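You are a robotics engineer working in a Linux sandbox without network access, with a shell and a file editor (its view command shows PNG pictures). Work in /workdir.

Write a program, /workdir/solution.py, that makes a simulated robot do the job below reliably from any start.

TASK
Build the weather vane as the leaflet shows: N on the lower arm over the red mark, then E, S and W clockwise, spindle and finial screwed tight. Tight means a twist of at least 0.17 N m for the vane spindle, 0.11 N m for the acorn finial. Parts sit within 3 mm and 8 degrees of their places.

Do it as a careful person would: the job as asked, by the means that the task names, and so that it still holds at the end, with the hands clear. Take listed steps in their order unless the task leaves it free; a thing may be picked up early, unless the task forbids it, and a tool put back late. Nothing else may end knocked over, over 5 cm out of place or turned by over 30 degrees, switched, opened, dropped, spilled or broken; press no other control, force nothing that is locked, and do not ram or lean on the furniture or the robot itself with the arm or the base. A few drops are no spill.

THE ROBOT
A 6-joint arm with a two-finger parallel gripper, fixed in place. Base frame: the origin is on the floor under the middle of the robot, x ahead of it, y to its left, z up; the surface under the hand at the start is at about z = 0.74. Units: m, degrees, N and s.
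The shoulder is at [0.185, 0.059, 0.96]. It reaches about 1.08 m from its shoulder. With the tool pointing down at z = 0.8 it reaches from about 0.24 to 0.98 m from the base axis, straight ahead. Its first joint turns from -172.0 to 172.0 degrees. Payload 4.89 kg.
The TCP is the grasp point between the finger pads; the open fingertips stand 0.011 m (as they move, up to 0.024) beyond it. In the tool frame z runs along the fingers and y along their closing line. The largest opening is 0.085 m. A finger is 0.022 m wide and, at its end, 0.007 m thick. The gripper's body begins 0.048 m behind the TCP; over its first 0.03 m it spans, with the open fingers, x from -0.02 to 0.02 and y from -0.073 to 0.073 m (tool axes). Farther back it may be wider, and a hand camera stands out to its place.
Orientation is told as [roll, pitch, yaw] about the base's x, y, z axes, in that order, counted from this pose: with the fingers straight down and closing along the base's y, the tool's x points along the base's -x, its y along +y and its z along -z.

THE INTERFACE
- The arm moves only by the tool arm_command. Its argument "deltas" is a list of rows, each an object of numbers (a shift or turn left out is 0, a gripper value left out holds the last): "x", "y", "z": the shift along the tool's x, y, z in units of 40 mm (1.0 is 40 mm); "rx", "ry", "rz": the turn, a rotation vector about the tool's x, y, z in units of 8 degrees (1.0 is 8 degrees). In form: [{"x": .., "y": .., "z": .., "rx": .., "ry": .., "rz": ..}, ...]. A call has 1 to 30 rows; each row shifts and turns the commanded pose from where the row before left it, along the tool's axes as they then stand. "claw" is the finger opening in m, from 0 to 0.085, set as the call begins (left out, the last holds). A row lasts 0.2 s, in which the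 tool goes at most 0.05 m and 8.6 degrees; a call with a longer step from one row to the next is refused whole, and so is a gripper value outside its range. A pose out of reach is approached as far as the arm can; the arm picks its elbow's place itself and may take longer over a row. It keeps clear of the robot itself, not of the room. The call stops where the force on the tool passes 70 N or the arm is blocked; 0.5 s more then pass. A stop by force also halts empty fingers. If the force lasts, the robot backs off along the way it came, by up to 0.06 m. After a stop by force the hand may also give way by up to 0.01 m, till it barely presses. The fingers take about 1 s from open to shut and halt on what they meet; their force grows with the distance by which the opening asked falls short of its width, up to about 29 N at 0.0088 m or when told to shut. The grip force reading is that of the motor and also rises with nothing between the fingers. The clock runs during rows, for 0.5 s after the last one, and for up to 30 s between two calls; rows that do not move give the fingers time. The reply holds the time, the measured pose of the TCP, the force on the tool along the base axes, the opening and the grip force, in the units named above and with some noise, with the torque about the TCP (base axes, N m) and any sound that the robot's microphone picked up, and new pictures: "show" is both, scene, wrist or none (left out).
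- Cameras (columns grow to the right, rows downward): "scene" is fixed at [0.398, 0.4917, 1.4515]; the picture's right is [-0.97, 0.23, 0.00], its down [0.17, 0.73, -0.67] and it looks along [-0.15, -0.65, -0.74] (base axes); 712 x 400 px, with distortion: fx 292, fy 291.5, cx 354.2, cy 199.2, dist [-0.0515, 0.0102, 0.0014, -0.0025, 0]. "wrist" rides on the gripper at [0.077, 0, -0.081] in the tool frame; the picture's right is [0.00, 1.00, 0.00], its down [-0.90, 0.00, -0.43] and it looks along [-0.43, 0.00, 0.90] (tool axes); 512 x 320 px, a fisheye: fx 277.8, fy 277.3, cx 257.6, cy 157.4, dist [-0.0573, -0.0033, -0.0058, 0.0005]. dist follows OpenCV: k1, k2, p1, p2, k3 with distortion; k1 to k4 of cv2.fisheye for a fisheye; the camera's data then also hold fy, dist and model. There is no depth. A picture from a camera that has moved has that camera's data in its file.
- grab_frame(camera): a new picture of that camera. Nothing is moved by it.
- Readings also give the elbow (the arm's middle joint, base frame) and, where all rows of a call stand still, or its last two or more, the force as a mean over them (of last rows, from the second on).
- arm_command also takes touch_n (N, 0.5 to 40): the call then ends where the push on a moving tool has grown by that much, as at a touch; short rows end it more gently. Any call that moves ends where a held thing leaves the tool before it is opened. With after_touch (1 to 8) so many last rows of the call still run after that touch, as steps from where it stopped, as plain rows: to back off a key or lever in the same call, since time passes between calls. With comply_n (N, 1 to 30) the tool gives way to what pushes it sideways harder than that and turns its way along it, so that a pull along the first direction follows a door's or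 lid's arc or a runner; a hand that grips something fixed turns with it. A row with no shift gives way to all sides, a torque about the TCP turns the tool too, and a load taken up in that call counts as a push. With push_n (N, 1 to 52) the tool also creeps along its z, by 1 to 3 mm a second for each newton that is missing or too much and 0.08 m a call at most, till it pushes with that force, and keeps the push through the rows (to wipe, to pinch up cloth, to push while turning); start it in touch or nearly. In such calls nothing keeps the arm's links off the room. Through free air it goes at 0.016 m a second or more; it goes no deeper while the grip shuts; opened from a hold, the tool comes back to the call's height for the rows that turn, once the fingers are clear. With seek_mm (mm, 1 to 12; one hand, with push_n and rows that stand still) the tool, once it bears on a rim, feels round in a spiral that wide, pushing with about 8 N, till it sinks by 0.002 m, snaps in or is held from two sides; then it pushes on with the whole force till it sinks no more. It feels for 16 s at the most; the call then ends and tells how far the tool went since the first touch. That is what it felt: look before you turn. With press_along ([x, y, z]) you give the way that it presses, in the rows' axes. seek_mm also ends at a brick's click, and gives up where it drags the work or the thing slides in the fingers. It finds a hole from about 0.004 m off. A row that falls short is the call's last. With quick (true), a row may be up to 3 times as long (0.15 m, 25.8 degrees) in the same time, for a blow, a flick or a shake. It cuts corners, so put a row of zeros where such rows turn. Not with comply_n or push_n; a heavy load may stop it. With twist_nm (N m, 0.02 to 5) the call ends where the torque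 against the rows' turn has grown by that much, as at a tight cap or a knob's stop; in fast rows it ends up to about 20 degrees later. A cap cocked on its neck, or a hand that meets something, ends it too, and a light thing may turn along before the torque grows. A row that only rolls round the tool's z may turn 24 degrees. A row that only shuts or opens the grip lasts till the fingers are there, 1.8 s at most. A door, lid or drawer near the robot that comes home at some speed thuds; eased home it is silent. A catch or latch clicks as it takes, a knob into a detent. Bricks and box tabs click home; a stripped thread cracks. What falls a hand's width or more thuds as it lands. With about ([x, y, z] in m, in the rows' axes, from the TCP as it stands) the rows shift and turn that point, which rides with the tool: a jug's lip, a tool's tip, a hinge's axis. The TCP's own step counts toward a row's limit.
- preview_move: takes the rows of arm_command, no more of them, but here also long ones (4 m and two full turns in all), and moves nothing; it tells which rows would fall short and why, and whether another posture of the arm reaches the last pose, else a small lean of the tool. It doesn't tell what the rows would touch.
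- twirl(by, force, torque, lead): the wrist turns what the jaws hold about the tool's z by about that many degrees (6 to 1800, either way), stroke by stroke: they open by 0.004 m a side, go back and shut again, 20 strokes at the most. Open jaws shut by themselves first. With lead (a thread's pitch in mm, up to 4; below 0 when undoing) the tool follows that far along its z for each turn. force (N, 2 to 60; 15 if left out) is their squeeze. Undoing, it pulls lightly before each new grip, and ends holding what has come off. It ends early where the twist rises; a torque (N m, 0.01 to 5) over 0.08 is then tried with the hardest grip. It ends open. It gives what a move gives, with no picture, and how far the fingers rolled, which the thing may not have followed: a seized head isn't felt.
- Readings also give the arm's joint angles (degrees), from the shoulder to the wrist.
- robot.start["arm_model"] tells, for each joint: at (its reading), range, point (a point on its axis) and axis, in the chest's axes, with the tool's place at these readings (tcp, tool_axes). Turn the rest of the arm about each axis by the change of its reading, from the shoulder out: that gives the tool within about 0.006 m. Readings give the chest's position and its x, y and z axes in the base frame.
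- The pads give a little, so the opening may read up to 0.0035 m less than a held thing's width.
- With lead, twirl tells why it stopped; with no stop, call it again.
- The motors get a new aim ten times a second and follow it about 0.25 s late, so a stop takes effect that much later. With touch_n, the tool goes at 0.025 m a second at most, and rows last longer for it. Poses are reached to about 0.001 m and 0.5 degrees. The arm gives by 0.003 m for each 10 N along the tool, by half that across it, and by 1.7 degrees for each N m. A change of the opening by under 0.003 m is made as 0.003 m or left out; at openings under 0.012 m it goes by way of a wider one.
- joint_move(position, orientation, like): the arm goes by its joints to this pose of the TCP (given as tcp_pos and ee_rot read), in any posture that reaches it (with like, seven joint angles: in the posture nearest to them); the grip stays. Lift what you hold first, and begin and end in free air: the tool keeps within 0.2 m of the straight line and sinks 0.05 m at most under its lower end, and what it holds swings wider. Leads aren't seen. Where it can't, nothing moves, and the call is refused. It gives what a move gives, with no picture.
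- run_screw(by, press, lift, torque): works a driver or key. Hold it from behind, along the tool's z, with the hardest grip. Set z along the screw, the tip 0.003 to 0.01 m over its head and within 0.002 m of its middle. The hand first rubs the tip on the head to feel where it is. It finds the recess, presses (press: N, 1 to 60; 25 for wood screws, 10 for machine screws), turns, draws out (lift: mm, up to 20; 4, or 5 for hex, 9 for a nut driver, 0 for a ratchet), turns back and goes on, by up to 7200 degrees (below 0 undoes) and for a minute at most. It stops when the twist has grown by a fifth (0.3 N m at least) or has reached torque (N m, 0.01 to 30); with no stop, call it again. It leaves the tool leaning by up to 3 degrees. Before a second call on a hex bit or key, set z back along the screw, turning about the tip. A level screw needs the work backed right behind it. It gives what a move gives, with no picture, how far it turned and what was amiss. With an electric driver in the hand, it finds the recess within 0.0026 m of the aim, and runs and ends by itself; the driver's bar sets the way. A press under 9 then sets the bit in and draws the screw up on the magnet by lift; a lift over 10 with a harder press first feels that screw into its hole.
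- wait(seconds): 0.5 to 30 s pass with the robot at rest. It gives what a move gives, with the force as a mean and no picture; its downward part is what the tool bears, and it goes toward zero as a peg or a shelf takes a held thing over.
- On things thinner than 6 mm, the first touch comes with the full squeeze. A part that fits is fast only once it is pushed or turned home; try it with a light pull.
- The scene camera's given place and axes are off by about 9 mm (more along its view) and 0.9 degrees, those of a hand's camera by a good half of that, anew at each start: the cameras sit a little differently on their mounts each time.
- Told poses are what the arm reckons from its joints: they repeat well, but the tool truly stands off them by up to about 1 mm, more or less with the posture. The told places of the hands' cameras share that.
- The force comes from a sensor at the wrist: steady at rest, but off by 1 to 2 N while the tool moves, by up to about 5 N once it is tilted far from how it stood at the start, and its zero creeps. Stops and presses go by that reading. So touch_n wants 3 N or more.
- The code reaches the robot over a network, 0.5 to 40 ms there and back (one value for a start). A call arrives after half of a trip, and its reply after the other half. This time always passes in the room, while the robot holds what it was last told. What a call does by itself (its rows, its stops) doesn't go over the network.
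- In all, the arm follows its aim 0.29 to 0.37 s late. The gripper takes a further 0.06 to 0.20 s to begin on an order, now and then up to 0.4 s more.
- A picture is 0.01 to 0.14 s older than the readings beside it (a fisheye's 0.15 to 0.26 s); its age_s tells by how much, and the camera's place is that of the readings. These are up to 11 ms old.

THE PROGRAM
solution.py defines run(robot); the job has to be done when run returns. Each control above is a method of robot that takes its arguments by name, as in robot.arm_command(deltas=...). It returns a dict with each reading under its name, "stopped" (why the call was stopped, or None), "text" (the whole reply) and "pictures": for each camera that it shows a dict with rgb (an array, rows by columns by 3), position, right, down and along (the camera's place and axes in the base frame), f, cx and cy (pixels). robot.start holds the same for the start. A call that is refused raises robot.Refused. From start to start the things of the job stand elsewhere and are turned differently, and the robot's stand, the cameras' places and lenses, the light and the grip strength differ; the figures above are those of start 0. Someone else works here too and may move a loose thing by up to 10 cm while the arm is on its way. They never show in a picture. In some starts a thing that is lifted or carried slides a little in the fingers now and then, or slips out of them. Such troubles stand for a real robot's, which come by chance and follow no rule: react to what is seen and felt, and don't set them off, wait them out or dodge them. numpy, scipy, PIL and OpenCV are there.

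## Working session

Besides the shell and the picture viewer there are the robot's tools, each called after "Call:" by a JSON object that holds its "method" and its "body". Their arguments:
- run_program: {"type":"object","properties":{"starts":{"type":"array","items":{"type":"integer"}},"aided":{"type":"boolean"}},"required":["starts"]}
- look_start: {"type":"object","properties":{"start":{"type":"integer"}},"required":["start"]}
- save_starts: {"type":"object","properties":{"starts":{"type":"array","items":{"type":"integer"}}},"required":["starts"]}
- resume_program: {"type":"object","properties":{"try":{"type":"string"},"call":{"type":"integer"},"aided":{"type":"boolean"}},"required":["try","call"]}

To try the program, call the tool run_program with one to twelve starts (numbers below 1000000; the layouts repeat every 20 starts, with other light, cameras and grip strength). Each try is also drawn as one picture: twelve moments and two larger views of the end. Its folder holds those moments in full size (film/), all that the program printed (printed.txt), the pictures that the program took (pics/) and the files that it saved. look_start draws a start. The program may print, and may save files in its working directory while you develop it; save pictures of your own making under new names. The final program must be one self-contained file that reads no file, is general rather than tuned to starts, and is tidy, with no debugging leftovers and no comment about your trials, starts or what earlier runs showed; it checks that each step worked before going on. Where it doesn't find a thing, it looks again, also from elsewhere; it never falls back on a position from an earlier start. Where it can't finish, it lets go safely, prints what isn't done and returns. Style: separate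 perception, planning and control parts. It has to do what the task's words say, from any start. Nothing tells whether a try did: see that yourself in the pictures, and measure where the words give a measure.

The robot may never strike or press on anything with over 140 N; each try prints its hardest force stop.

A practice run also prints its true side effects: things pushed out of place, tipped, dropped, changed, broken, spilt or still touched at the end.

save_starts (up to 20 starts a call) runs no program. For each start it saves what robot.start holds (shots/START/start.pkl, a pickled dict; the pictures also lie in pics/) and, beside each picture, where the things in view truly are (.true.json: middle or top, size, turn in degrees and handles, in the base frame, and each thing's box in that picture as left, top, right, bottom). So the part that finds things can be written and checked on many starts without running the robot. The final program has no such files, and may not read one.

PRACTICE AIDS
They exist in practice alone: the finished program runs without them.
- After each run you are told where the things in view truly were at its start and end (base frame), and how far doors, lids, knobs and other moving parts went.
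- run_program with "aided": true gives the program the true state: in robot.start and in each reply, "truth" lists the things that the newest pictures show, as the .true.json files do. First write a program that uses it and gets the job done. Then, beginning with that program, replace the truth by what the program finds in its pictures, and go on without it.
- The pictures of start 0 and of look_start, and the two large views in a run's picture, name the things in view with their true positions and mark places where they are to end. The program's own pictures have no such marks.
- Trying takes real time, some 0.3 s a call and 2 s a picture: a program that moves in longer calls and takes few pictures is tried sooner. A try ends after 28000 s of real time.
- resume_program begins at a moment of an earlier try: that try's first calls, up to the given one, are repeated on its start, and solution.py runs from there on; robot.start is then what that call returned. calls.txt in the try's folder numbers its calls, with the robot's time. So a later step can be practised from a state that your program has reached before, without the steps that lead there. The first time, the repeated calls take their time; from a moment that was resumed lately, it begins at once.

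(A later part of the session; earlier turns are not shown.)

```bash
cd /workdir && cat src/g_plan.py
```

```text
# ======================================================================================================================
# Planning
# ======================================================================================================================

class Kinematics:
    """The arm's elbow-up posture in closed form, with the link lengths of the robot's own model."""
    BASE_LIMIT, BEND_LIMITS, ROLL_LIMIT, LINK_RADIUS = -104.0, (18.0, 150.0), 168.0, 0.06

    def __init__(self, start):
        model = start["arm_model"]
        point, axis = np.array(model["point"]), np.array(model["axis"])
        side = axis[1]
        self.shoulder = point[0] + start["chest position"]
        self.upper_arm, self.forearm = (np.linalg.norm(np.cross(point[b] - point[a], side)) for a, b in ((1, 3), (3, 4)))
        self.offset = float((point[5] - point[0]) @ side)
        self.wrist = float((point[5] - point[6]) @ axis[5])
        self.hand = float((model["tcp"] - point[5]) @ axis[6])

    def solve(self, tool):
        """Base angle, elbow bend, wrist roll, and the corners of the links from the elbow to the wrist."""
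        along = tool.R[:, 2]
        centre = tool.p - along * self.hand
        reach = centre - self.shoulder
        base = bearing(reach) - np.degrees(np.arcsin(min(self.offset / np.hypot(reach[0], reach[1]), 1.0)))
        side = heading(base + 90.0)
        axis = unit(np.cross(side, along))
        knuckle = centre + axis * self.wrist
        chord = knuckle - side * self.offset - self.shoulder
        span = np.linalg.norm(chord)
        cosine = (span ** 2 - self.upper_arm ** 2 - self.forearm ** 2) / (2 * self.upper_arm * self.forearm)
        bend = np.degrees(np.arccos(np.clip(cosine, -1.0, 1.0)))
        roll = np.degrees(np.arctan2(np.cross(axis, tool.R[:, 0]) @ along, axis @ tool.R[:, 0]))
        ahead = (self.upper_arm ** 2 - self.forearm ** 2 + span ** 2) / (2 * span)
        rise = np.sqrt(max(self.upper_arm ** 2 - ahead ** 2, 0.0))
        elbow = self.shoulder + unit(chord) * ahead + unit(np.cross(chord, side)) * rise
        return base, bend, roll, np.array([elbow, self.shoulder + chord, knuckle, centre])

    def allows(self, tool):
        base, bend, roll, links = self.solve(tool)
        off_body = self.radius(links[3]) > 0.27 and self.radius(links[1]) > 0.21 + 0.3 * (self.shoulder - links[1])[2]
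        return (base > self.BASE_LIMIT and self.BEND_LIMITS[0] < bend < self.BEND_LIMITS[1] and off_body
                and abs(roll) < self.ROLL_LIMIT and abs(heading(base + 90.0) @ tool.R[:, 2]) < 0.85)

    def radius(self, point):
        return float(np.hypot(*(point - self.shoulder)[:2]))

    def drawn_in(self, tool):
        """The pose, brought nearer to the shoulder as far as it takes to be in reach."""
        inward = -heading(bearing(tool.p - self.shoulder))
        for _ in range(60):
            if self.solve(tool)[1] > self.BEND_LIMITS[0]:
                break
            tool = tool.shifted(inward * 0.005)
        return tool

    def glide(self, a, b):
        """Poses from a to b along an arc about the shoulder, rolling the way that the wrist has room for."""
        def split(tool):
            lean = swing(-UP, tool.R[:, 2])
            base, _, roll, _ = self.solve(tool)
            yaw = base - roll + wrap(bearing(-(turn(-lean) @ tool.R)[:, 0]) - base + roll)
            return np.array([self.radius(tool.p), bearing(tool.p - self.shoulder), tool.p[2], yaw, *lean])

        first, last = split(a), split(b)
        count = int(max(a.gap(b)[0] / 0.02, abs(first[3] - last[3]) / 8, np.linalg.norm(first[4:] - last[4:]) / 6)) + 1
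        return [Pose(self.shoulder * (1, 1, 0) + heading(q[1]) * q[0] + UP * q[2], turn(q[4:]) @ hand_rotation(q[3]))
                for q in np.linspace(first, last, count + 1)]


class Space:
    """The room that things leave to the hand, the arm's links and a carried part."""
    FAR = 0.06

    def __init__(self, arm, things):
        self.arm, self.things = arm, list(things)
        self.points = np.vstack([np.full((1, 3), 9.0)] + [thing.cloud for thing in self.things])
        self.tree, self.columns = cKDTree(self.points), np.ascontiguousarray(self.points.T, np.float32)

    def without(self, *things):
        return Space(self.arm, [thing for thing in self.things if thing not in things])

    def distance(self, points):
        return float(min(self.tree.query(points, distance_upper_bound=0.2)[0].min(), 0.2))

    def room(self, tool, opening, shut_to=None, load=None):
        """The least distance to anything, with the fingers at an opening or on their way from it to another."""
        boxes = hand_boxes(opening) if shut_to is None else np.vstack([hand_boxes(opening), finger_boxes(shut_to)])
        corners = self.arm.solve(tool)[3]
        links = np.vstack([np.linspace(a, b, n) for a, b, n in zip(corners, corners[1:], (14, 5, 4))])
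        least = min(self.FAR, self.distance(links) - self.arm.LINK_RADIUS)
        local = np.float32(tool.R.T) @ (self.columns - np.float32(tool.p[:, None]))
        low, high = np.ascontiguousarray(boxes.transpose(1, 2, 0)[..., None], np.float32)
        local = local.compress(((local > low.min(1) - self.FAR) & (local < high.max(1) + self.FAR)).all(0), axis=1)
        squares = sum((np.minimum(np.maximum(row, a), b) - row) ** 2 for row, a, b in zip(local, low, high))
        least = min(least, float(np.sqrt(squares.min(initial=1.0))))
        if load:
            least = min(least, self.distance((tool * load.pose)(load.kind.cloud[::3])))
        return least

    def lying_on(self, thing):
        """The things that a part would meet if it were lifted straight up."""
        found = []
        for other in self.things:
            if other.kind not in FIXTURES and np.linalg.norm(other.middle - thing.middle) < 0.3:
                cloud = other.cloud
                if any(np.any(inside(piece[:, :2], cloud, 2 * MM) & (cloud[:, 2] > piece[:, 2].max() - 2 * MM))
                       for piece in map(thing.pose, thing.kind.pieces)):
                    found.append(other)
        return found


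def above_table(tool, opening):
    """How high the lowest corner of the hand stands over the table."""
    boxes = hand_boxes(opening)
    return float(tool.p[2] + np.minimum(boxes[:, 0] * tool.R[2], boxes[:, 1] * tool.R[2]).sum(1).min() - TABLE_Z)


@dataclass
class Grasp:
    """A way to take a part: the hand's pose, the part as it then sits in the hand, the fingers' openings, and the
    pose from which the hand comes in. In a loose grasp the part may turn as the fingers shut."""
    tool: Pose
    load: Thing
    width: float
    opening: float
    cost: float
    hover: Pose = None
    loose: bool = False

    def tool_for(self, pose):
        """The hand's pose that puts the part at this pose."""
        return pose * self.load.pose.inverse()

    def varied(self, gap, lift, penalty):
        """The same grasp with a gap beside each pad on the way in, and the hand a little higher on the part."""
        tool = self.tool.raised(lift)
        load = Thing(self.load.kind, tool.inverse() * self.tool * self.load.pose)
        opening = float(np.clip(self.width + 2 * gap, 0.016, MAX_OPENING))
        return replace(self, tool=tool, load=load, opening=opening, cost=self.cost + penalty)


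@dataclass
class Move:
    """A grasp and the pose to which it takes the part; the fingers let go this much above it."""
    grasp: Grasp
    goal: Pose
    short: float = 0.0


def pinches(thing):
    """Grips from every side, which hold a small lying part well enough to drag it."""
    kind = thing.kind
    belly = thing.pose(np.array(kind.grips[-1].point) * MM) if kind.round else thing.middle
    for angle in range(0, 180, 15):
        along, across = ((thing.cloud - belly) @ heading(angle + side) for side in (0, 90))
        span = along[abs(across) < 12 * MM]
        point = thing.pose.inverse()(belly + heading(angle) * (span.min() + span.max()) / 2)
        if np.ptp(span) < 0.07:
            yield Grip(point / MM, heading(angle) @ thing.pose.R, np.ptp(span) / MM,
                       np.clip((belly[2] - thing.bottom) / MM - 1.2, 1.8, 6), loose=True)


def grasps(thing, tilts, dragging=False):
    """All ways to put the pads on a part, with their closing line level and their corners off what it rests on."""
    kind, grips = thing.kind, list(thing.kind.grips)
    if dragging:
        grips += kind.handles or (pinches(thing) if thing.rest else ())
    for order, grip in enumerate(grips):
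        point, width = thing.pose(np.array(grip.point) * MM), grip.width * MM
        height = (point[2] - max(thing.bottom, TABLE_Z)) / MM
        spins = range(0, 180, 15) if kind.round and not grip.loose else (0,)
        for spin, sign, tilt in product(spins, (1, -1), tilts):
            axis = sign * thing.pose.R @ turn(UP * spin) @ grip.axis
            if abs(axis[2]) > (0.15 if kind.round else 0.4):
                continue
            R = hand_rotation(bearing(axis) - 90, tilt)
            for shift in (0.0, 3.0, 5.5, 8.0, 9.6):
                depth = min(grip.depth, (height - 1.1 - (11 - shift) * abs(R[2, 0])) / -R[2, 2])
                if depth >= 0.65 * min(grip.depth, 8):
                    tool = Pose(point + R @ (shift * MM * np.sign(R[2, 0]), 0, depth * MM - fingertip(width)), R)
                    held = Thing(kind, tool.inverse() * thing.pose.turned(swing(axis, R[:, 1]), point))
                    cost = (12 if grip.loose else 3 * order) + abs(tilt) / 10 + shift / 4
                    yield Grasp(tool, held, width, width, cost, loose=grip.loose)
                    break


class Planner:
    """Chooses grasps, places, views and ways."""
    TILTS = (0, 10, -10, 20, -20, 32, -32, 45, -45, 55, -55)
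    DRAG_HEIGHT = 5 * MM

    def __init__(self, arm):
        self.arm = arm
        self.failed = []

    def failures(self, tool):
        """How often a pose like this one, or one above or below it, has already gone wrong."""
        return sum(np.hypot(*(tool.p - other.p)[:2]) < 0.05 and tool.gap(other)[1] < 8 for other in self.failed)

    def allows(self, tool):
        return self.arm.allows(tool) and self.failures(tool) < 2

    def strain(self, tool):
        return abs(self.arm.solve(tool)[2]) / 300 + 4.0 * self.failures(tool)

    def clear_grasps(self, thing, space, tilts=TILTS, dragging=False):
        """The grasps that are in reach and touch nothing else, best first. Unless the part is only to be dragged, the
        hand can rise straight from them."""
        own, found = Space(self.arm, [thing]), []
        for grasp in filter(lambda g: self.allows(g.tool), grasps(thing, tilts, dragging)):
            for variant in ((9 * MM, 0, 0), (4 * MM, 0, 1), (9 * MM, 2 * MM, 3), (4 * MM, 2 * MM, 4)):
                varied = grasp.varied(*variant)
                room = space.room(varied.tool, varied.opening, varied.width)
                if min(room, above_table(varied.tool, varied.width)) > 0.8 * MM \
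                        and own.room(varied.tool, varied.opening) > 1 * MM:
                    varied.cost += max(0.0, 2.0 - room / 0.005) + self.strain(varied.tool)
                    found.append(varied)
                    break
        for grasp in sorted(found, key=lambda g: g.cost):
            height = max(0.035, thing.cloud[:, 2].max() - grasp.tool.p[2] + 0.01)
            grasp.hover = self.exit(grasp.tool, grasp.opening, space, height, dragging)
            if grasp.hover and (dragging or self.can_rise(grasp.tool, grasp.width, space, 0.5 * MM)):
                yield grasp

    def can_rise(self, tool, opening, space, margin):
        return all(space.room(self.arm.drawn_in(tool.raised(h)), opening) > margin for h in (0, 0.02, 0.05, 0.09, 0.14))

    def exit(self, tool, opening, space, height, low):
        """A pose to which the hand can back off in a straight line, and from which it can rise: about that much
        higher, or if it may stay low, behind it."""
        back = -tool.R[:, 2]
        shifts = [UP * height + back * 0.025]
        if low and back[2] < 0.9:
            shifts += [way * far for far in (0.05, 0.09, 0.13) for way in (back, unit(back * (1, 1, 0)) + UP * 0.2)]
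        for end in (self.arm.drawn_in(tool.shifted(shift)) for shift in shifts):
            line = (Pose(p, tool.R) for p in np.linspace(tool.p, end.p, 6)[1:-1])
            if self.arm.allows(end) and self.can_rise(end, opening, space, 4 * MM) \
                    and all(space.room(pose, opening) > 0.8 * MM for pose in line):
                return end
        return None

    def easy_to_take(self, thing, space):
        """Whether the hand has ample room to take a part by its best grip from straight above."""
        options = list(grasps(thing, (0,)))
        return not space.lying_on(thing) and any(
            self.can_rise(grasp.tool, grasp.width + 0.02, space, 8 * MM)
            for grasp in options if grasp.cost < options[0].cost + 3 and self.arm.allows(grasp.tool))

    def easy_to_right(self, thing, space):
        """Whether the hand can lean over a lying part far enough to stand it up."""
        return any(angle_between(grasp.tool.R[:, 2], -thing.pose.R[:, 2]) < 50
                   for grasp in self.clear_grasps(thing, space, (45, -45, 55, -55)))

    def wrench(self, thing, space):
        """A leaning grasp on a screw part's thickest girth, with room to turn it clockwise."""
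        own, options = Space(self.arm, [thing]), []
        for grasp in grasps(thing, (35,)):
            grasp.opening = grasp.width + 0.02
            turned = [grasp.tool.turned(UP * angle, thing.pose.p) for angle in (0, -20, -40, -60)]
            poses = turned + [tool.shifted(-0.07 * tool.R[:, 2]) for tool in turned]
            if grasp.width > 0.02 and all(map(self.allows, poses)) and own.room(grasp.tool, grasp.opening) > 2 * MM:
                room = min(space.room(tool, grasp.opening) for tool in poses)
                if room > 2 * MM:
                    lean = abs(wrap(bearing(turned[1].R[:, 2]) - bearing(thing.pose.p - self.arm.shoulder)))
                    options.append((lean / 90 + self.strain(grasp.tool) - room / 0.01, grasp))
        return min(options, key=lambda option: option[0], default=(0, None))[1]

    def aligner(self, line, space):
        """A pose with the open fingers on both sides of where the arrow's shaft should lie."""
        tools = [Pose(line((x, 0, 0.029)), hand_rotation(line.yaw + flip, tilt))
                 for x, flip, tilt in product((0.058, 0.08), (0, 180), (0, 15, -15))]
        tools = [tool for tool in tools if all(self.arm.allows(tool.raised(h)) and space.room(tool.raised(h), MAX_OPENING)
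                                               > 4 * MM for h in (0.0, 0.025, 0.05))]
        return min(tools, key=lambda tool: self.strain(tool) + angle_between(tool.R[:, 2], -UP) / 10, default=None)

    def move(self, thing, goals, space, slide=0.0, most_tilt=50.0):
        """The best move of a part to one of these poses, or None. It may be left to slide that far down its post."""
        space = space.without(thing)
        if space.lying_on(thing):
            return None
        for grasp in self.clear_grasps(thing, space):
            options = [(cost, goal, short) for goal in goals
                       for cost, short in self.release(grasp, goal, space, slide, most_tilt)]
            if options:
                return Move(grasp, *min(options, key=lambda option: option[0])[1:])
        return None

    def drag(self, thing, space, table):
        """A move that draws a part level out of a cramped place, to where it is easy to take; or None."""
        space = space.without(thing)
        flat = cKDTree(space.points[:, :2])
        lanes = [self.lane(thing, heading(angle), space, flat, table) for angle in range(0, 360, 15)]
        lanes = sorted((lane for lane in lanes if lane), key=len)
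        for grasp in self.clear_grasps(thing, space, (*self.TILTS, 63), True) if lanes else ():
            for lane in lanes:
                goal = lane[-1].raised(TABLE_Z - self.DRAG_HEIGHT - thing.bottom)
                if all(self.arm.allows(tool) and space.room(tool, grasp.width) > 2 * MM
                       for tool in (grasp.tool.shifted(pose.p - thing.pose.p) for pose in lane)):
                    for _, short in self.release(grasp, goal, space, 0.015, 70.0):
                        return Move(grasp, goal, short)
        return None

    def lane(self, thing, direction, space, flat, table):
        """The poses of a part as it is drawn one way until it lies in the open, or None if something bars that."""
        poses = []
        for distance in np.arange(0.01, 0.3, 0.01):
            moved = Thing(thing.kind, thing.pose.shifted(direction * distance + UP * self.DRAG_HEIGHT))
            poses.append(moved.pose)
            if space.distance(moved.cloud) < 3 * MM or not inside(table, moved.middle, 0.06):
                break
            if distance > 0.03 and flat.query(moved.cloud[::3, :2], distance_upper_bound=0.02)[0].min() > 0.01 \
                    and inside(table, moved.cloud, 0.01).all() and self.easy_to_take(moved, space):
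                return poses
        return None

    def rework(self, thing, seat, space, most_tilt):
        """The best move of a part that is already on its post or in its socket down to its seat, or None."""
        for grasp in self.clear_grasps(thing, space):
            for _, short in self.release(grasp, Pose(seat.p, thing.pose.R), space, 0.0, most_tilt):
                return Move(grasp, seat, short)
        return None

    def release(self, grasp, goal, space, slide, most_tilt):
        """If a grasp can bring its part to a goal: the cost, and how far above it the hand has to stop."""
        tool = grasp.tool_for(goal)
        if angle_between(tool.R[:, 2], -UP) > most_tilt or not all(map(self.allows, (tool, tool.raised(0.1)))):
            return
        lowest = min(above_table(tool, grasp.width), above_table(tool, grasp.opening))
        for short in np.arange(0.0, slide + MM, 3 * MM):
            if lowest + short < 0.5 * MM:
                continue
            room = space.room(tool.raised(short), grasp.opening, grasp.width)
            if room > (2.5 * MM if short else 0.8 * MM):
                over = min(space.room(tool.raised(short + h), grasp.opening) for h in (0.02, 0.05))
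                if over > 2 * MM:
                    yield short / 0.01 + max(0.0, 1.0 - over / 0.02) + self.strain(tool), short
                return

    def blockers(self, thing, space, movable):
        """The loose things that keep the hand from a part."""
        others = [other for other in movable if other is not thing]
        on_top = [other for other in space.without(thing).lying_on(thing) if other in others]
        if on_top:
            return on_top
        near = [Space(self.arm, [o]) for o in others if np.linalg.norm(o.middle - thing.middle) < o.kind.radius + 0.15]
        choices = [(grasp.cost, [s.things[0] for s in near if s.room(grasp.tool, grasp.opening, grasp.width) < 3 * MM])
                   for grasp in self.clear_grasps(thing, space.without(*movable))]
        return min((c for c in choices if c[1]), key=lambda c: c[0] + 3 * len(c[1]), default=(0, []))[1]

    def free_spots(self, thing, rest, bench):
        """Resting poses for a part on open table, well away from the vane; a letter stands in the rack."""
        table, foot, space = bench.table, bench.foot, Space(self.arm, bench.things())
        if thing.kind in LETTERS and rest == 0:
            slots = [rack.pose * slot for rack in bench.fixed if rack.kind is RACK for slot in RACK_SLOTS]
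            return [slot.turned(UP * spin) for slot in slots for spin in (0, 180)
                    if space.distance(slot.raised(0.04).p[None]) > 0.02]
        places = np.array(list(product(*map(np.arange, table.min(0), table.max(0), (0.03, 0.03)))))
        places = places[inside(table, places, 0.08) & (np.linalg.norm(places - foot.p[:2], axis=1) > 0.23)]
        radii = np.linalg.norm(places - self.arm.shoulder[:2], axis=1)
        others, spots = space.without(thing), []
        flat = cKDTree(others.points[:, :2])
        for place, yaw in product(places[(radii > 0.42) & (radii < 0.8)], range(0, 360, 45)):
            pose = thing.kind.resting(rest, place, thing.pose.yaw + yaw)
            outline = pose(thing.kind.cloud[::len(thing.kind.cloud) // 40 + 1])[:, :2]
            room = flat.query(outline, distance_upper_bound=0.1)[0].min()
            if room > 0.02 and inside(table, outline, 0.04).all() \
                    and np.linalg.norm(outline - foot.p[:2], axis=1).min() > 0.17:
                way = np.linalg.norm(place - thing.middle[:2])
                spots.append((max(way, 0.2 - way) - 6 * min(room, 0.08), pose))
        poses = [pose for _, pose in sorted(spots, key=lambda spot: spot[0])[:32]]
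        if 60 < abs(rest) < 100:
            return [pose for pose in poses if self.easy_to_right(Thing(thing.kind, pose), others)] or poses
        return poses

    def view(self, target, distance, yaw, tilt, space, opening, aim=(0.0, 10.0)):
        """A clear pose, as like the one asked for as can be, from which the camera sees the target."""
        ray = EYE.R @ turn((aim[1], aim[0], 0)) @ UP
        changes = product((0, 20, -20, 45, -45, 75, -75, 120, -120, 180), (0, -15, 15, -30, 30), (0, 0.04, 0.09, 0.16))
        for swivel, nod, farther in sorted(changes, key=lambda c: abs(c[0]) / 30 + abs(c[1]) / 12 + c[2] / 0.04):
            R = hand_rotation(yaw + swivel, tilt + nod)
            tool = Pose(target - R @ (EYE.p + ray * (distance + farther)), R)
            if self.arm.allows(tool) and not self.failures(tool) and above_table(tool, opening) > 0.07 \
                    and space.room(tool, opening) > 0.03:
                return tool
        return None

    def way(self, a, b, space, opening, load=None):
        """Poses from a to b: up, across as low as is clear, and down."""
        def room(tool):
            return space.room(tool, opening, load=load)

        least, best = 0.7 * min(room(a), room(b), 0.02), None
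        for height in np.arange(min(a.p[2], b.p[2]), 1.3, 0.025):
            ends = [end.raised(max(0.0, height - end.p[2])) for end in (a, b)]
            rise, fall = ([self.arm.drawn_in(end.raised(h)) for h in np.arange(0.01, top.p[2] - end.p[2], 0.02)]
                          for end, top in zip((a, b), ends))
            across = [self.arm.drawn_in(tool) for tool in self.arm.glide(*ends)]
            spare = np.inf
            for tool in across + rise + fall:
                from_ends = min(np.linalg.norm((tool.p - end.p)[:2]) for end in (a, b))
                hang = (tool * load.pose)(load.kind.corners)[:, 2].min() - TABLE_Z if load else np.inf
                spare = min(spare, min(room(tool), hang, above_table(tool, opening) - 0.01)
                            - min(least + 0.3 * from_ends, 0.03))
                if best and spare < best[0]:
                    break
            if best is None or spare > best[0]:
                best = spare, rise + across + fall[::-1] + [b]
            if spare >= 0:
                break
        return best[1]
```

```bash
cd /workdir && cat src/h_hand.py src/i_scout.py
```

```text
# ======================================================================================================================
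# Control
# ======================================================================================================================

class Trouble(Exception):
    """A step did not go as planned; the job recovers and tries again."""


class OutOfReach(Trouble):
    """The arm could not get to a pose."""


class NoWay(Trouble):
    """The hand has no way to take a part."""


class Lost(Trouble):
    """A part is nowhere to be seen, so that trying again is of no use."""


class Hand:
    """The arm and its gripper: moves, grips, feels and takes pictures."""

    def __init__(self, robot):
        self.robot, self.load, self.held_width = robot, None, 0.0
        self.take(robot.start)

    def take(self, reply):
        self.reply, self.opening = reply, reply["width"]
        turned = Rotation.from_euler("xyz", reply["ee_rot"], degrees=True).as_matrix()
        self.pose = Pose(reply["tcp_pos"], turned @ FINGERS_DOWN)

    @property
    def carried(self):
        """The held part where it is reckoned to be."""
        return Thing(self.load.kind, self.pose * self.load.pose) if self.load else None

    def command(self, rows, **options):
        """Sends rows; tells whether they ran to their end. Any stop that was not asked for is trouble."""
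        try:
            self.take(self.robot.arm_command(deltas=rows, **options))
        except self.robot.Refused as refusal:
            raise Trouble(f"a move was refused: {refusal}")
        if self.load and self.opening < max(0.6 * self.held_width, 1.5 * MM):
            name, self.load = self.load.kind.name, None
            raise Trouble(f"the {name} left the fingers")
        if "out of reach" in self.reply["text"]:
            raise OutOfReach("a pose was out of reach")
        if self.reply["stopped"] and not {"touch_n", "push_n", "twist_nm"} & set(options):
            raise Trouble(f"a move stopped: {self.reply['stopped']}")
        return not self.reply["stopped"]

    def follow(self, way, step=None, **options):
        """Goes through poses in rows of at most step, easing in and out; tells whether it got to the end."""
        step, spin = step or (0.024 if self.load else 0.04), 5.5 if self.load else 7.5
        way = [self.pose] + list(way)
        cost = np.cumsum([0] + [max(d / step, angle / spin, 1e-6) for d, angle in map(Pose.gap, way, way[1:])])

        def pose_at(c):
            i = min(np.searchsorted(cost, c, "right"), len(way) - 1)
            a, b, share = way[i - 1], way[i], (c - cost[i - 1]) / (cost[i] - cost[i - 1])
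            return Pose(a.p + (b.p - a.p) * share, a.R @ turn(rotvec_of(a.R.T @ b.R) * share))

        legs = np.linspace(0, cost[-1], int(cost[-1] // 26) + 2)
        for begin, end in zip(legs, legs[1:]):
            count = int(np.ceil(end - begin)) + (2 if end - begin > 1 else 0)
            pace = np.minimum(np.minimum(np.arange(1, count + 1), np.arange(count, 0, -1)), 3.0)
            poses = [self.pose] + [pose_at(c) for c in begin + (end - begin) * np.cumsum(pace) / pace.sum()]
            steps = [a.inverse() * b for a, b in zip(poses, poses[1:])]
            rows = [dict(zip(("x", "y", "z", "rx", "ry", "rz"), map(float, (*s.p / 0.04, *rotvec_of(s.R) / 8))))
                    for s in steps]
            if not self.command(rows, **options):
                return False
        return True

    def settle(self, pose):
        """Takes out what the last move left of the way to a pose."""
        for _ in range(4):
            distance, angle = self.pose.gap(pose)
            if distance < 0.6 * MM and angle < 0.5:
                break
            self.follow([pose])

    def feel(self, pose, force):
        """Goes slowly toward a pose; tells whether it got there without a touch."""
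        return self.follow([pose], step=4 * MM, touch_n=force)

    def arrive(self, pose):
        """Goes to a pose exactly, unless something is touched on the way."""
        if self.follow([pose], 0.01, touch_n=4):
            self.settle(pose)

    def descend(self, z):
        """Goes straight down to a height; tells whether it got there without a touch."""
        return self.feel(self.pose.raised(z - self.pose.p[2]), 4)

    def seek(self):
        """Pushes the held part straight down and feels round; tells whether it found its hole."""
        self.command([{}] * 3, push_n=6, seek_mm=4, press_along=[float(v) for v in -self.pose.R[2]])
        return "held from two sides" in self.reply["text"]

    def pivot(self, angle, axis):
        """Turns a little about the upright line through a point."""
        about = self.pose.inverse()(np.append(axis[:2], self.pose.p[2]))
        self.command([dict(zip(("rx", "ry", "rz"), map(float, self.pose.R[2] * angle / 8)))], about=about.tolist())

    def open(self, opening):
        self.load = None
        self.command([{}], claw=float(min(opening, MAX_OPENING)))

    def close(self):
        """Shuts the fingers; gives the width at which they halt."""
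        self.command([{}], claw=0.0)
        return self.opening

    def shut(self, width, load=None, slack=5 * MM):
        """Shuts the fingers on something that should be this wide, or narrower by the slack."""
        if not max(width - slack, 1.5 * MM) < self.close() < width + 3 * MM:
            raise Trouble(f"the fingers shut to {self.opening / MM:.0f} mm, not to {width / MM:.0f} mm")
        self.load, self.held_width = load, self.opening

    def twirl(self, angle, torque, pitch):
        """Screws what stands between the fingers clockwise; gives why it stopped early, or None."""
        self.load = None
        try:
            self.take(self.robot.twirl(by=angle, force=30, torque=torque, lead=pitch))
        except self.robot.Refused as refusal:
            raise Trouble(f"a turn was refused: {refusal}")
        return self.reply["stopped"]

    def twist(self, axis):
        """The torque on the hand about the upright line through a point."""
        return self.reply["ft_torque"][2] + np.cross(self.pose.p - axis, self.reply["contact_force"])[2]

    def resting_twist(self, axis):
        values = []
        for _ in range(4):
            self.take(self.robot.wait(seconds=0.5))
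            values.append(self.twist(axis))
        return float(np.mean(values))

    def picture(self):
        self.command([{}], show="wrist")
        return Picture(self.reply["pictures"]["wrist"], self.pose, self.opening, self.carried)


class Scout:
    """Takes the hand about the table and keeps the knowledge of the bench up to date."""
    SWEEP_Z = 1.11
    FOOT_VIEWS = ((0.33, 0, -25, (0, 8)), (0.3, 80, -10, (15, 10)), (0.3, 140, -25, (-25, 8)), (0.3, -70, -15, (-20, 10)),
                  (0.3, -150, -25, (25, 8)), (0.29, -100, 10, (0, 12)), (0.3, 0, 10, (10, 10)))
    HIGH_VIEWS = ((0.36, -60, -5), (0.36, 0, -15), (0.36, 60, -5))
    SLANTED_VIEWS = ((0.25, -80, 25), (0.25, 0, 25), (0.25, 80, 25))

    def __init__(self, hand, planner, bench):
        self.hand, self.planner, self.bench, self.arm = hand, planner, bench, planner.arm
        self.mount_error, self.wood = np.zeros(6), None

    def space(self):
        return Space(self.arm, self.bench.things())

    def azimuth(self, point):
        return bearing(point - self.arm.shoulder)

    def go(self, tool, opening=None):
        """Travels to a pose, clear of all that is known; empty fingers go to the opening on the way."""
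        hand, options = self.hand, {} if opening is None else {"claw": float(opening)}
        way = self.planner.way(hand.pose, tool, self.space(), max(hand.opening, opening or 0.0), hand.load)
        try:
            hand.follow(way, **options)
        except OutOfReach:
            self.planner.failed.append(tool)
            raise

    def snap(self):
        picture = self.hand.picture()
        picture.mount(self.mount_error, 10)
        picture.develop(self.wood)
        return picture

    def look(self, target, views):
        """Pictures of a point, from views given as distance, yaw against the way out from the robot, and tilt."""
        pictures = []
        for distance, yaw, tilt, *aim in views:
            opening = self.hand.opening if self.hand.load else MAX_OPENING
            tool = self.planner.view(target, distance, self.azimuth(target) + yaw, tilt, self.space(), opening, *aim)
            if tool:
                with suppress(OutOfReach):
                    self.go(tool, None if self.hand.load else opening)
                    pictures.append(self.snap())
        return pictures

    def rise(self):
        hand = self.hand
        hand.follow([self.arm.drawn_in(hand.pose.raised(max(0.0, self.SWEEP_Z - hand.pose.p[2])))])

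    def sweep(self, radius):
        """Pictures from high up, all round the arm's reach."""
        hand, pictures = self.hand, []
        self.rise()
        for azimuth in sorted((-85, -62, -39, -16, 7), reverse=self.azimuth(hand.pose.p) > -39):
            place = self.arm.shoulder * (1, 1, 0) + heading(azimuth) * radius + UP * self.SWEEP_Z
            hand.follow(self.arm.glide(hand.pose, Pose(place, hand_rotation(azimuth, -12))))
            pictures.append(hand.picture())
            pictures[-1].mount(self.mount_error, 18)
        return pictures

    def get_bearings(self):
        """Finds the table, the leaflet and the foot, and calibrates the camera on the foot."""
        bench, start, pictures = self.bench, self.hand.pose.p, []
        for radius in (0.68, 0.5, 0.78):
            pictures += self.sweep(radius)
            self.wood = wood_colour(pictures)
            if self.read_table(pictures, start) and bench.find_foot(pictures) and bench.fixed:
                break
        if not bench.foot:
            raise Trouble("the foot was not found")
        close = self.calibrate_camera()
        for picture in pictures:
            picture.mount(self.mount_error, 10)
        self.read_table(pictures + close, start)
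        self.survey(pictures + close)

    def calibrate_camera(self):
        """Looks at the foot from all sides, for the camera's mount and for the red mark; gives the pictures."""
        bench = self.bench
        for _ in range(3):
            pictures = self.look(bench.foot.p + UP * 0.012, self.FOOT_VIEWS)
            bench.face_mark(pictures)
            self.mount_error, foot, misfit = calibrate(bench.foot, pictures)
            if misfit < 0.5 and Sighting(pictures, bench.table, []).judge(Thing(MARK, foot)).contrast > 0.5:
                bench.foot = foot
                return pictures
            self.mount_error = np.zeros(6)
            self.relocate_foot()
        raise Trouble("the camera could not be calibrated")

    def read_table(self, pictures, start):
        for picture in pictures:
            picture.develop(self.wood)
        self.bench.table, self.bench.fixed = find_table(pictures, start), []
        if self.bench.table is not None:
            self.bench.find_leaflet(pictures)
        return self.bench.table is not None

    def relocate_foot(self):
        """Looks for the foot after it has gone from its place."""
        pictures = self.look(self.bench.foot.p, ((0.42, 0, -15), (0.42, 70, -5), (0.42, -70, -5)))
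        if not (self.bench.find_foot(pictures) and self.bench.track_foot(pictures)):
            raise Trouble("the foot was lost from sight")

    def survey(self, pictures=(), distance=0.35, yaw=0.0):
        """Looks over all of the table that is in reach, and finds every loose thing anew."""
        bench, pictures = self.bench, list(pictures)
        boards = [thing.cloud[:, :2] for thing in bench.fixed if thing.kind is LEAFLET]
        for row, radius in enumerate(np.arange(0.4, 1.0, distance / 2)):
            for azimuth in np.arange(-105, 40, np.degrees(0.62 * distance / radius))[::1 if row % 2 else -1]:
                target = np.append((self.arm.shoulder + heading(azimuth) * radius)[:2], TABLE_Z)
                if inside(bench.table, target, -0.01) and not any(inside(board, target, 0.0) for board in boards):
                    pictures += self.look(target, [(distance, yaw, -15, (0, 5))])
        if not bench.track_foot(pictures[-16:]):
            self.relocate_foot()
        bench.find_leaflet(pictures)
        bench.update(pictures, bench.table, bench.loose + [t for t in bench.fixed if t.kind in FIXTURES])
        self.read_letters()

    def read_letters(self):
        """Tells the letters apart by looking along the rack at their faces."""
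        bench = self.bench
        racks = [thing for thing in bench.fixed if thing.kind is RACK]
        if racks and any(step.kind in LETTERS and step not in bench.built for step in STEPS):
            rack = racks[0]
            pictures = [picture for x in (-0.09, 0.0, 0.09)
                        for picture in self.look(rack.pose((x, 0, 0.045)), [self.face_on(rack)])]
            near = [t for t in bench.loose if t.kind in LETTERS and np.linalg.norm(t.middle - rack.middle) < 0.15]
            bench.update(pictures, patch(rack.middle, 0.15), near)

    def face_on(self, thing):
        across = wrap(2 * (thing.pose.yaw + 90 - self.azimuth(thing.middle))) / 2
        return 0.23, across, 25

    def examine(self, thing):
        """Looks closely at a loose part; gives it as it is found there, or None."""
        distance = max(0.22, 1.9 * thing.kind.radius)
        views = [(distance, -50, 5), (distance, 50, 5)]
        if thing.kind in LETTERS and thing.pose.lean < 20:
            views = [(0.22, self.face_on(thing)[1] + side, 22) for side in (-25, 25)]
        elif thing.kind.tone == "iron" and np.linalg.norm(thing.middle - self.bench.foot.p) < 0.09:
            views = self.SLANTED_VIEWS
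        self.bench.update(self.look(thing.middle, views), patch(thing.middle, 0.12 + thing.kind.radius), [thing])
        return min((t for t in self.bench.loose if t.kind is thing.kind and np.linalg.norm(t.middle - thing.middle) < 0.03),
                   key=lambda t: np.linalg.norm(t.middle - thing.middle), default=None)

    def look_around(self, point, views=HIGH_VIEWS):
        """Searches the neighbourhood of a point for whatever is missing."""
        target = np.append(point[:2], TABLE_Z)
        self.bench.update(self.look(target, views), patch(target, 0.3))

    def inspect(self, step, swivel=0):
        """Looks at a part on the vane from two sides; gives it as it is seen there, or None."""
        target = step.thing(self.bench.foot).middle
        distance = max(0.24, 2.2 * step.kind.radius)
        side = wrap(2 * (self.bench.foot.yaw + step.yaw + 90 - self.azimuth(target))) / 2
        yaws = (-75, 75) if step.kind.round else (side - 25, side + 25)
        pictures = self.look(target, [(distance, yaw + swivel, 20) for yaw in yaws])
        if not self.bench.track_foot(pictures):
            self.relocate_foot()
        return self.bench.seen_on_vane(step, pictures)
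```

```bash
cd /workdir && cat src/j_job.py
```

```text
# ======================================================================================================================
# The job
# ======================================================================================================================

class Builder:
    """Builds the vane step by step, checks each step and tries again where one went wrong."""
    ATTEMPTS = 8

    def __init__(self, robot):
        self.hand, self.bench = Hand(robot), Bench()
        self.planner = Planner(Kinematics(robot.start))
        self.scout = Scout(self.hand, self.planner, self.bench)
        self.tight, self.done = [], []

    def build(self):
        self.scout.get_bearings()
        for step in STEPS:
            self.persist(self.complete, step)
            self.done.append(step)
        self.persist(self.point_north, next(step for step in STEPS if step.kind is ARROW))

    def persist(self, work, step):
        for attempt in range(self.ATTEMPTS):
            try:
                if attempt:
                    self.recover(step)
                return work(step)
            except Lost:
                raise
            except Trouble as trouble:
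                print(f"The {step.kind.name}: {trouble}.")
        raise Trouble(f"the {step.kind.name} could not be fitted")

    def complete(self, step):
        if step not in self.bench.built:
            self.add(step)
        seen = self.on_vane(step)
        if not seen:
            self.bench.built.remove(step)
            raise Trouble("it is not on the vane")
        if seen.pose.p[2] - step.thing(self.bench.foot).pose.p[2] > 3 * MM:
            self.reseat(step, seen)
            raise Trouble("it sat too high")
        if step.tight and step not in self.tight:
            self.tighten(step)

    def add(self, step):
        if step.kind is ARM:
            self.clear_the_way(step)
        thing, move = self.prepare(step)
        self.pick(thing, move.grasp)
        self.insert(step, move)
        self.bench.built.append(step)
        if step.tight:
            self.screw(step)
        self.let_go(move.grasp.opening)

    def on_vane(self, step):
        """The part as it is found on the vane, or None. The iron washer does not show on the iron arms: it is felt."""
        if step.kind is not WASHER:
            return self.scout.inspect(step) or self.scout.inspect(step, 40)
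        hand, washer = self.hand, step.thing(self.bench.foot)
        grasp = next(self.planner.clear_grasps(washer, self.space_without(step)), None)
        if not grasp:
            raise Trouble("there is no room to feel for it")
        self.scout.go(grasp.hover, grasp.width + 0.018)
        hand.feel(grasp.tool.raised(2 * MM), 5)
        found = abs(hand.close() - grasp.width) < 4 * MM
        self.let_go(grasp.width + 0.018)
        return washer if found else None

    def space_without(self, step):
        bench = self.bench
        return Space(self.planner.arm, bench.fixed + bench.loose + bench.vane([s for s in bench.built if s != step]))

    def recover(self, step):
        """Gets the hand empty and clear, and looks for what it may have lost."""
        hand, bench = self.hand, self.bench
        if hand.load:
            return self.put_back()
        point = hand.pose.p
        self.let_go(hand.opening + 0.01)
        if step.kind in bench.missing() and step not in bench.built \
                and np.linalg.norm((point - step.thing(bench.foot).pose.p)[:2]) < 0.05 and self.on_vane(step):
            bench.built.append(step)
        else:
            self.scout.look_around(point)

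    def finish(self):
        """Leaves the hand empty and high above the table."""
        for action in (self.put_back, self.scout.rise):
            try:
                action()
            except Trouble as trouble:
                print(f"While clearing the hand: {trouble}.")

    # Finding a part and making it ready.

    def find(self, kind):
        """The part of a kind that lies nearest to the foot, freshly examined."""
        bench, searches = self.bench, self.searches()
        for _ in range(14):
            candidates = [thing for thing in bench.loose if thing.kind is kind]
            if candidates:
                guess = min(candidates, key=lambda thing: np.linalg.norm(thing.middle - bench.foot.p))
                thing = self.scout.examine(guess)
                if thing:
                    return thing
                if kind in bench.missing():
                    self.scout.look_around(guess.middle)
            elif next(searches, "none left") == "none left":
                break
        raise Lost(f"the {kind.name} was not found")

    def searches(self):
        """Ever more thorough searches for a missing part, also under the long ones."""
        yield self.scout.look_around(self.bench.foot.p, self.scout.SLANTED_VIEWS)
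        yield self.scout.look_around(self.bench.foot.p)
        yield self.scout.survey()
        for cover in [thing for thing in self.bench.loose if thing.kind in (ARROW, ARM)]:
            cover = self.scout.examine(cover) if cover in self.bench.loose else None
            if cover:
                self.set_aside(cover)
                yield self.scout.look_around(cover.middle)
        yield self.scout.survey((), 0.26, 50)
        yield self.scout.survey((), 0.26, -50)

    def move_to_vane(self, thing, step, space):
        """Screws go on with the hand upright, and only a fallen letter goes on straight from lying."""
        if thing.kind in LETTERS:
            slide, most_tilt = 0.0, 50.0
        elif thing.pose.lean > 35:
            return None
        else:
            slide, most_tilt = (0.0, 1.0) if step.tight else (max(0.0, step.entry - step.seat - 20) * MM, 35.0)
        return self.planner.move(thing, step.goals(self.bench.foot), space, slide, most_tilt)

    def prepare(self, step):
        """Finds the part and a move that takes it to the vane; stands it up or frees it first if need be."""
        for _ in range(5):
            thing = self.find(step.kind)
            move = self.move_to_vane(thing, step, self.scout.space())
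            if move:
                return thing, move
            self.set_aside(thing)
        raise Trouble("no way to take it was found")

    def set_aside(self, thing, depth=0):
        """Puts a part on open table, as upright as it can get; what is in the way of that is set aside instead."""
        bench, planner, space = self.bench, self.planner, self.scout.space()
        rests = (0, *sorted(rest for rest in thing.kind.rests + thing.kind.tips if 0 < rest < thing.rest), thing.rest)
        for rest in dict.fromkeys(thing.kind.rests if thing.kind in LETTERS and thing.rest == 0 else rests):
            spots = planner.free_spots(thing, rest, bench)
            move = planner.move(thing, spots, space) or planner.move(thing, spots, space, 9 * MM, 58.0)
            if move:
                self.pick(thing, move.grasp)
                return self.put_down(move)
        covered = any(other in bench.loose for other in space.without(thing).lying_on(thing))
        move = None if covered else planner.drag(thing, space, bench.table)
        if move:
            return self.drag(thing, move)
        blockers = planner.blockers(thing, space, bench.loose)
        if not blockers or depth > 1:
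            raise NoWay(f"the {thing.kind.name} cannot be reached")
        blocker = self.scout.examine(blockers[0])
        if blocker:
            self.set_aside(blocker, depth + 1)

    def clear_the_way(self, step):
        """Sets aside the later parts that the vane's arms would keep the hand from."""
        bench = self.bench
        for later in STEPS[STEPS.index(step) + 1:]:
            space = Space(self.planner.arm, bench.vane(STEPS[:STEPS.index(later)]))
            for thing in [t for t in bench.loose if t.kind is later.kind and t.kind is not ARM]:
                if np.linalg.norm(thing.middle - bench.foot.p) > 0.2 + thing.kind.radius:
                    continue
                if self.move_to_vane(thing, later, space) if thing.kind in LETTERS else \
                        self.planner.easy_to_take(thing, space):
                    continue
                thing = self.scout.examine(thing)
                if thing:
                    with suppress(NoWay):
                        self.set_aside(thing)

    # Handling.

    def pick(self, thing, grasp):
        """Takes a part and lifts it clear."""
        hand = self.hand
        self.take(thing, grasp)
        space, cloud = self.scout.space(), hand.carried.cloud
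        lift = next((h for h in np.arange(0.02, 0.14, 0.01) if space.distance(cloud + UP * h) > 0.01), 0.03)
        hand.follow([self.planner.arm.drawn_in(hand.pose.raised(lift))], 6 * MM)

    def drag(self, thing, move):
        """Takes a part and draws it out level; where it catches, it is left."""
        hand, grasp = self.hand, move.grasp
        self.take(thing, grasp)
        lifted = hand.pose.raised(self.planner.DRAG_HEIGHT)
        try:
            if not hand.follow([lifted, lifted.shifted((move.goal.p - thing.pose.p) * (1, 1, 0))], 5 * MM, touch_n=4):
                raise Trouble(f"the {thing.kind.name} caught on something")
        except Trouble:
            hand.open(grasp.opening)
            way_out = self.planner.exit(hand.pose, grasp.opening, self.scout.space(), 0.035, True)
            hand.follow([way_out] if way_out else [lifted, grasp.hover], 0.01)
            raise
        self.set_down(move)

    def take(self, thing, grasp):
        """Takes hold of a loose part after a last look from close by."""
        self.scout.go(grasp.hover, grasp.opening)
        shift = self.bench.last_look(thing, self.scout.snap())
        if shift is None:
            raise Trouble(f"the {thing.kind.name} is no longer where it was")
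        self.take_hold(replace(grasp, tool=shift * grasp.tool))
        self.bench.loose.remove(thing)

    def take_hold(self, grasp):
        """Comes in on a part by feel and shuts the fingers on it; failing that, the hand goes back."""
        hand, tool = self.hand, grasp.tool
        try:
            near = tool.shifted(unit(grasp.hover.p - tool.p) * 0.022)
            if not (hand.follow([near], 0.015, touch_n=6) and hand.feel(tool, 5)) and hand.pose.gap(tool)[0] > 2 * MM:
                raise Trouble("the fingers met something on their way down")
            hand.settle(tool)
            hand.shut(grasp.width, grasp.load, grasp.width if grasp.loose else 5 * MM)
        except Trouble:
            self.planner.failed.append(tool)
            hand.open(grasp.opening)
            hand.follow([grasp.hover], 0.01)
            raise

    def put_down(self, move):
        self.scout.go(move.grasp.tool_for(move.goal).raised(0.035))
        self.set_down(move)

    def set_down(self, move):
        """Lowers the held part onto the table or into the rack, and lets go."""
        kind, tool = move.grasp.load.kind, move.grasp.tool_for(move.goal)
        if kind in LETTERS and move.goal.lean < 20:
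            self.lower(tool, 15 * MM)
        else:
            self.hand.feel(tool.raised(move.short or -4 * MM), 3.5)
        self.bench.loose.append(Thing(kind, move.goal))
        self.let_go(move.grasp.opening)

    def put_back(self):
        """Puts down whatever the hand holds, on the nearest free spot."""
        hand = self.hand
        if hand.load:
            thing, space = hand.carried, self.scout.space()
            grasp = Grasp(hand.pose, hand.load, hand.opening, hand.opening + 0.018, 0.0)
            for rest in sorted(thing.kind.rests, key=lambda rest: rest != thing.rest):
                for goal in self.planner.free_spots(thing, rest, self.bench):
                    for _, short in self.planner.release(grasp, goal, space, 0.015, 60.0):
                        return self.put_down(Move(grasp, goal, short))
            raise Trouble(f"there is no place to put the {thing.kind.name} down")

    def let_go(self, opening):
        hand = self.hand
        hand.open(opening)
        away = hand.pose.shifted(-0.02 * hand.pose.R[:, 2])
        hand.follow([away, self.planner.arm.drawn_in(away.raised(0.03))], 0.012)
        space = self.scout.space()
        rise = next((h for h in np.arange(0, 0.12, 0.02) if space.room(hand.pose.raised(h), MAX_OPENING) > 0.02), 0.0)
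        if rise:
            hand.follow([self.planner.arm.drawn_in(hand.pose.raised(rise))], 0.02)

    # Fitting.

    def insert(self, step, move):
        """Brings the held part over its post or socket and lowers it; a screw only as far as its thread."""
        on_foot = self.bench.foot.inverse() * move.grasp.tool_for(move.goal)
        depth = (step.entry - step.seat) * MM
        for _ in range(3):
            seated = self.line_up(on_foot, depth + 0.025)
            if self.set_on_thread(seated.raised(depth)) if step.tight else self.lower(seated, depth, move.short):
                return
            self.hand.follow([self.hand.pose.raised(seated.p[2] + depth + 0.025 - self.hand.pose.p[2])], 0.01)
        raise Trouble("it would not go home")

    def line_up(self, on_foot, height):
        """Hovers over the seat until a picture shows the foot where it is reckoned; gives the hand's seated pose."""
        for _ in range(4):
            foot = self.bench.foot
            self.scout.go((foot * on_foot).raised(height))
            if not self.bench.track_foot([self.scout.snap()]):
                self.scout.relocate_foot()
            elif self.bench.foot.gap(foot)[0] < 3 * MM:
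                return self.bench.foot * on_foot
        raise Trouble("the foot could not be made out")

    def lower(self, seated, depth, short=0.0):
        """Lowers the held part by feel, seeking its way where it catches; tells whether it went home.

        A part that has slid in the fingers bears on its seat early: that much is allowed once seeking gains nothing."""
        hand = self.hand
        hand.arrive(seated.raised(depth + 5 * MM))
        for _ in range(4):
            hand.descend(seated.p[2] + short - 1.5 * MM)
            caught = hand.pose.p[2]
            if caught - seated.p[2] < short + 3.5 * MM:
                return True
            hand.seek()
            sunk, height = caught - hand.pose.p[2], hand.pose.p[2] - seated.p[2]
            if sunk < 1.5 * MM or (sunk > depth - 2 * MM > 10 * MM):
                return height < short + 9 * MM
        return False

    def set_on_thread(self, entry):
        hand = self.hand
        hand.arrive(entry.raised(5 * MM))
        if hand.descend(entry.p[2] - 5 * MM):
            return False
        return hand.pose.p[2] < entry.p[2] - 0.5 * MM or hand.seek()

    def reseat(self, step, seen):
        """Takes hold of a part that sits too high on the vane, and works it down."""
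        seat = step.thing(self.bench.foot).pose
        move = self.planner.rework(seen, seat, self.space_without(step), 1.0 if step.tight else 50.0)
        if not move:
            raise Trouble("it sits too high, out of the fingers' reach")
        self.scout.go(move.grasp.hover, move.grasp.opening)
        self.take_hold(move.grasp)
        try:
            if step.tight:
                self.screw(step)
            else:
                self.hand.seek()
        finally:
            self.let_go(move.grasp.opening)

    def screw(self, step):
        """Runs a screw part down until the twist rises. The pads may also slip on it, which is not felt."""
        for _ in range(4):
            stop = self.hand.twirl(900, 1.6 * step.tight, 1.25)
            if stop:
                if "torque asked for" in stop:
                    self.tight.append(step)
                return

    def tighten(self, step):
        """Turns a screw part on until the twist is well above what is asked, or is all that the pads can give."""
        twists = []
        for _ in range(3):
            twists = sorted(twists + self.wrench(step))[-3:]
            if np.mean(twists) > 1.5 * step.tight:
                break
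        if np.mean(twists) < 1.2 * step.tight:
            raise Trouble("it is not tight yet")
        self.tight.append(step)

    def wrench(self, step):
        """Takes a screw part by its thickest girth and turns it in small steps; gives the twist felt at each."""
        hand, axis = self.hand, self.bench.foot.p
        grasp = self.planner.wrench(step.thing(self.bench.foot), self.scout.space())
        if not grasp:
            raise Trouble("there is no room to tighten it")
        self.scout.go(grasp.tool.shifted(-0.07 * grasp.tool.R[:, 2]), grasp.opening)
        try:
            hand.feel(grasp.tool, 5)
            hand.settle(grasp.tool)
            zero, twists = hand.resting_twist(axis), []
            hand.shut(grasp.width)
            while len(twists) < 6 or (len(twists) < 12 and np.mean(twists[-3:]) < 1.7 * step.tight):
                hand.pivot(-4.3, axis)
                twists.append(hand.twist(axis) - zero)
            return twists
        finally:
            hand.open(grasp.opening)
            hand.follow([hand.pose.shifted(-0.07 * hand.pose.R[:, 2])], 0.012)

    def point_north(self, step):
        """Screwing on the finial may swing the arrow: shutting the fingers on its shaft's line brings it back."""
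        hand, bench = self.hand, self.bench
        for _ in range(3):
            seen = self.scout.inspect(step)
            if seen and abs(wrap(seen.pose.yaw - bench.foot.yaw)) < 4:
                return
            tool = self.planner.aligner(step.thing(bench.foot).pose, self.scout.space())
            if not tool:
                raise Trouble("there is no room to turn it")
            self.scout.go(tool.raised(0.05), MAX_OPENING)
            if hand.feel(tool, 4):
                hand.open(0.008)
            self.let_go(0.04)
        raise Trouble("it does not point north")


def run(robot):
    builder = Builder(robot)
    try:
        builder.build()
        print("The weather vane is built.")
    except Trouble as trouble:
        left = [step.kind.name for step in STEPS if step not in builder.done]
        print(f"Not finished: {trouble}. Still to fit: {', '.join(left) or 'nothing'}.")
    builder.finish()
```

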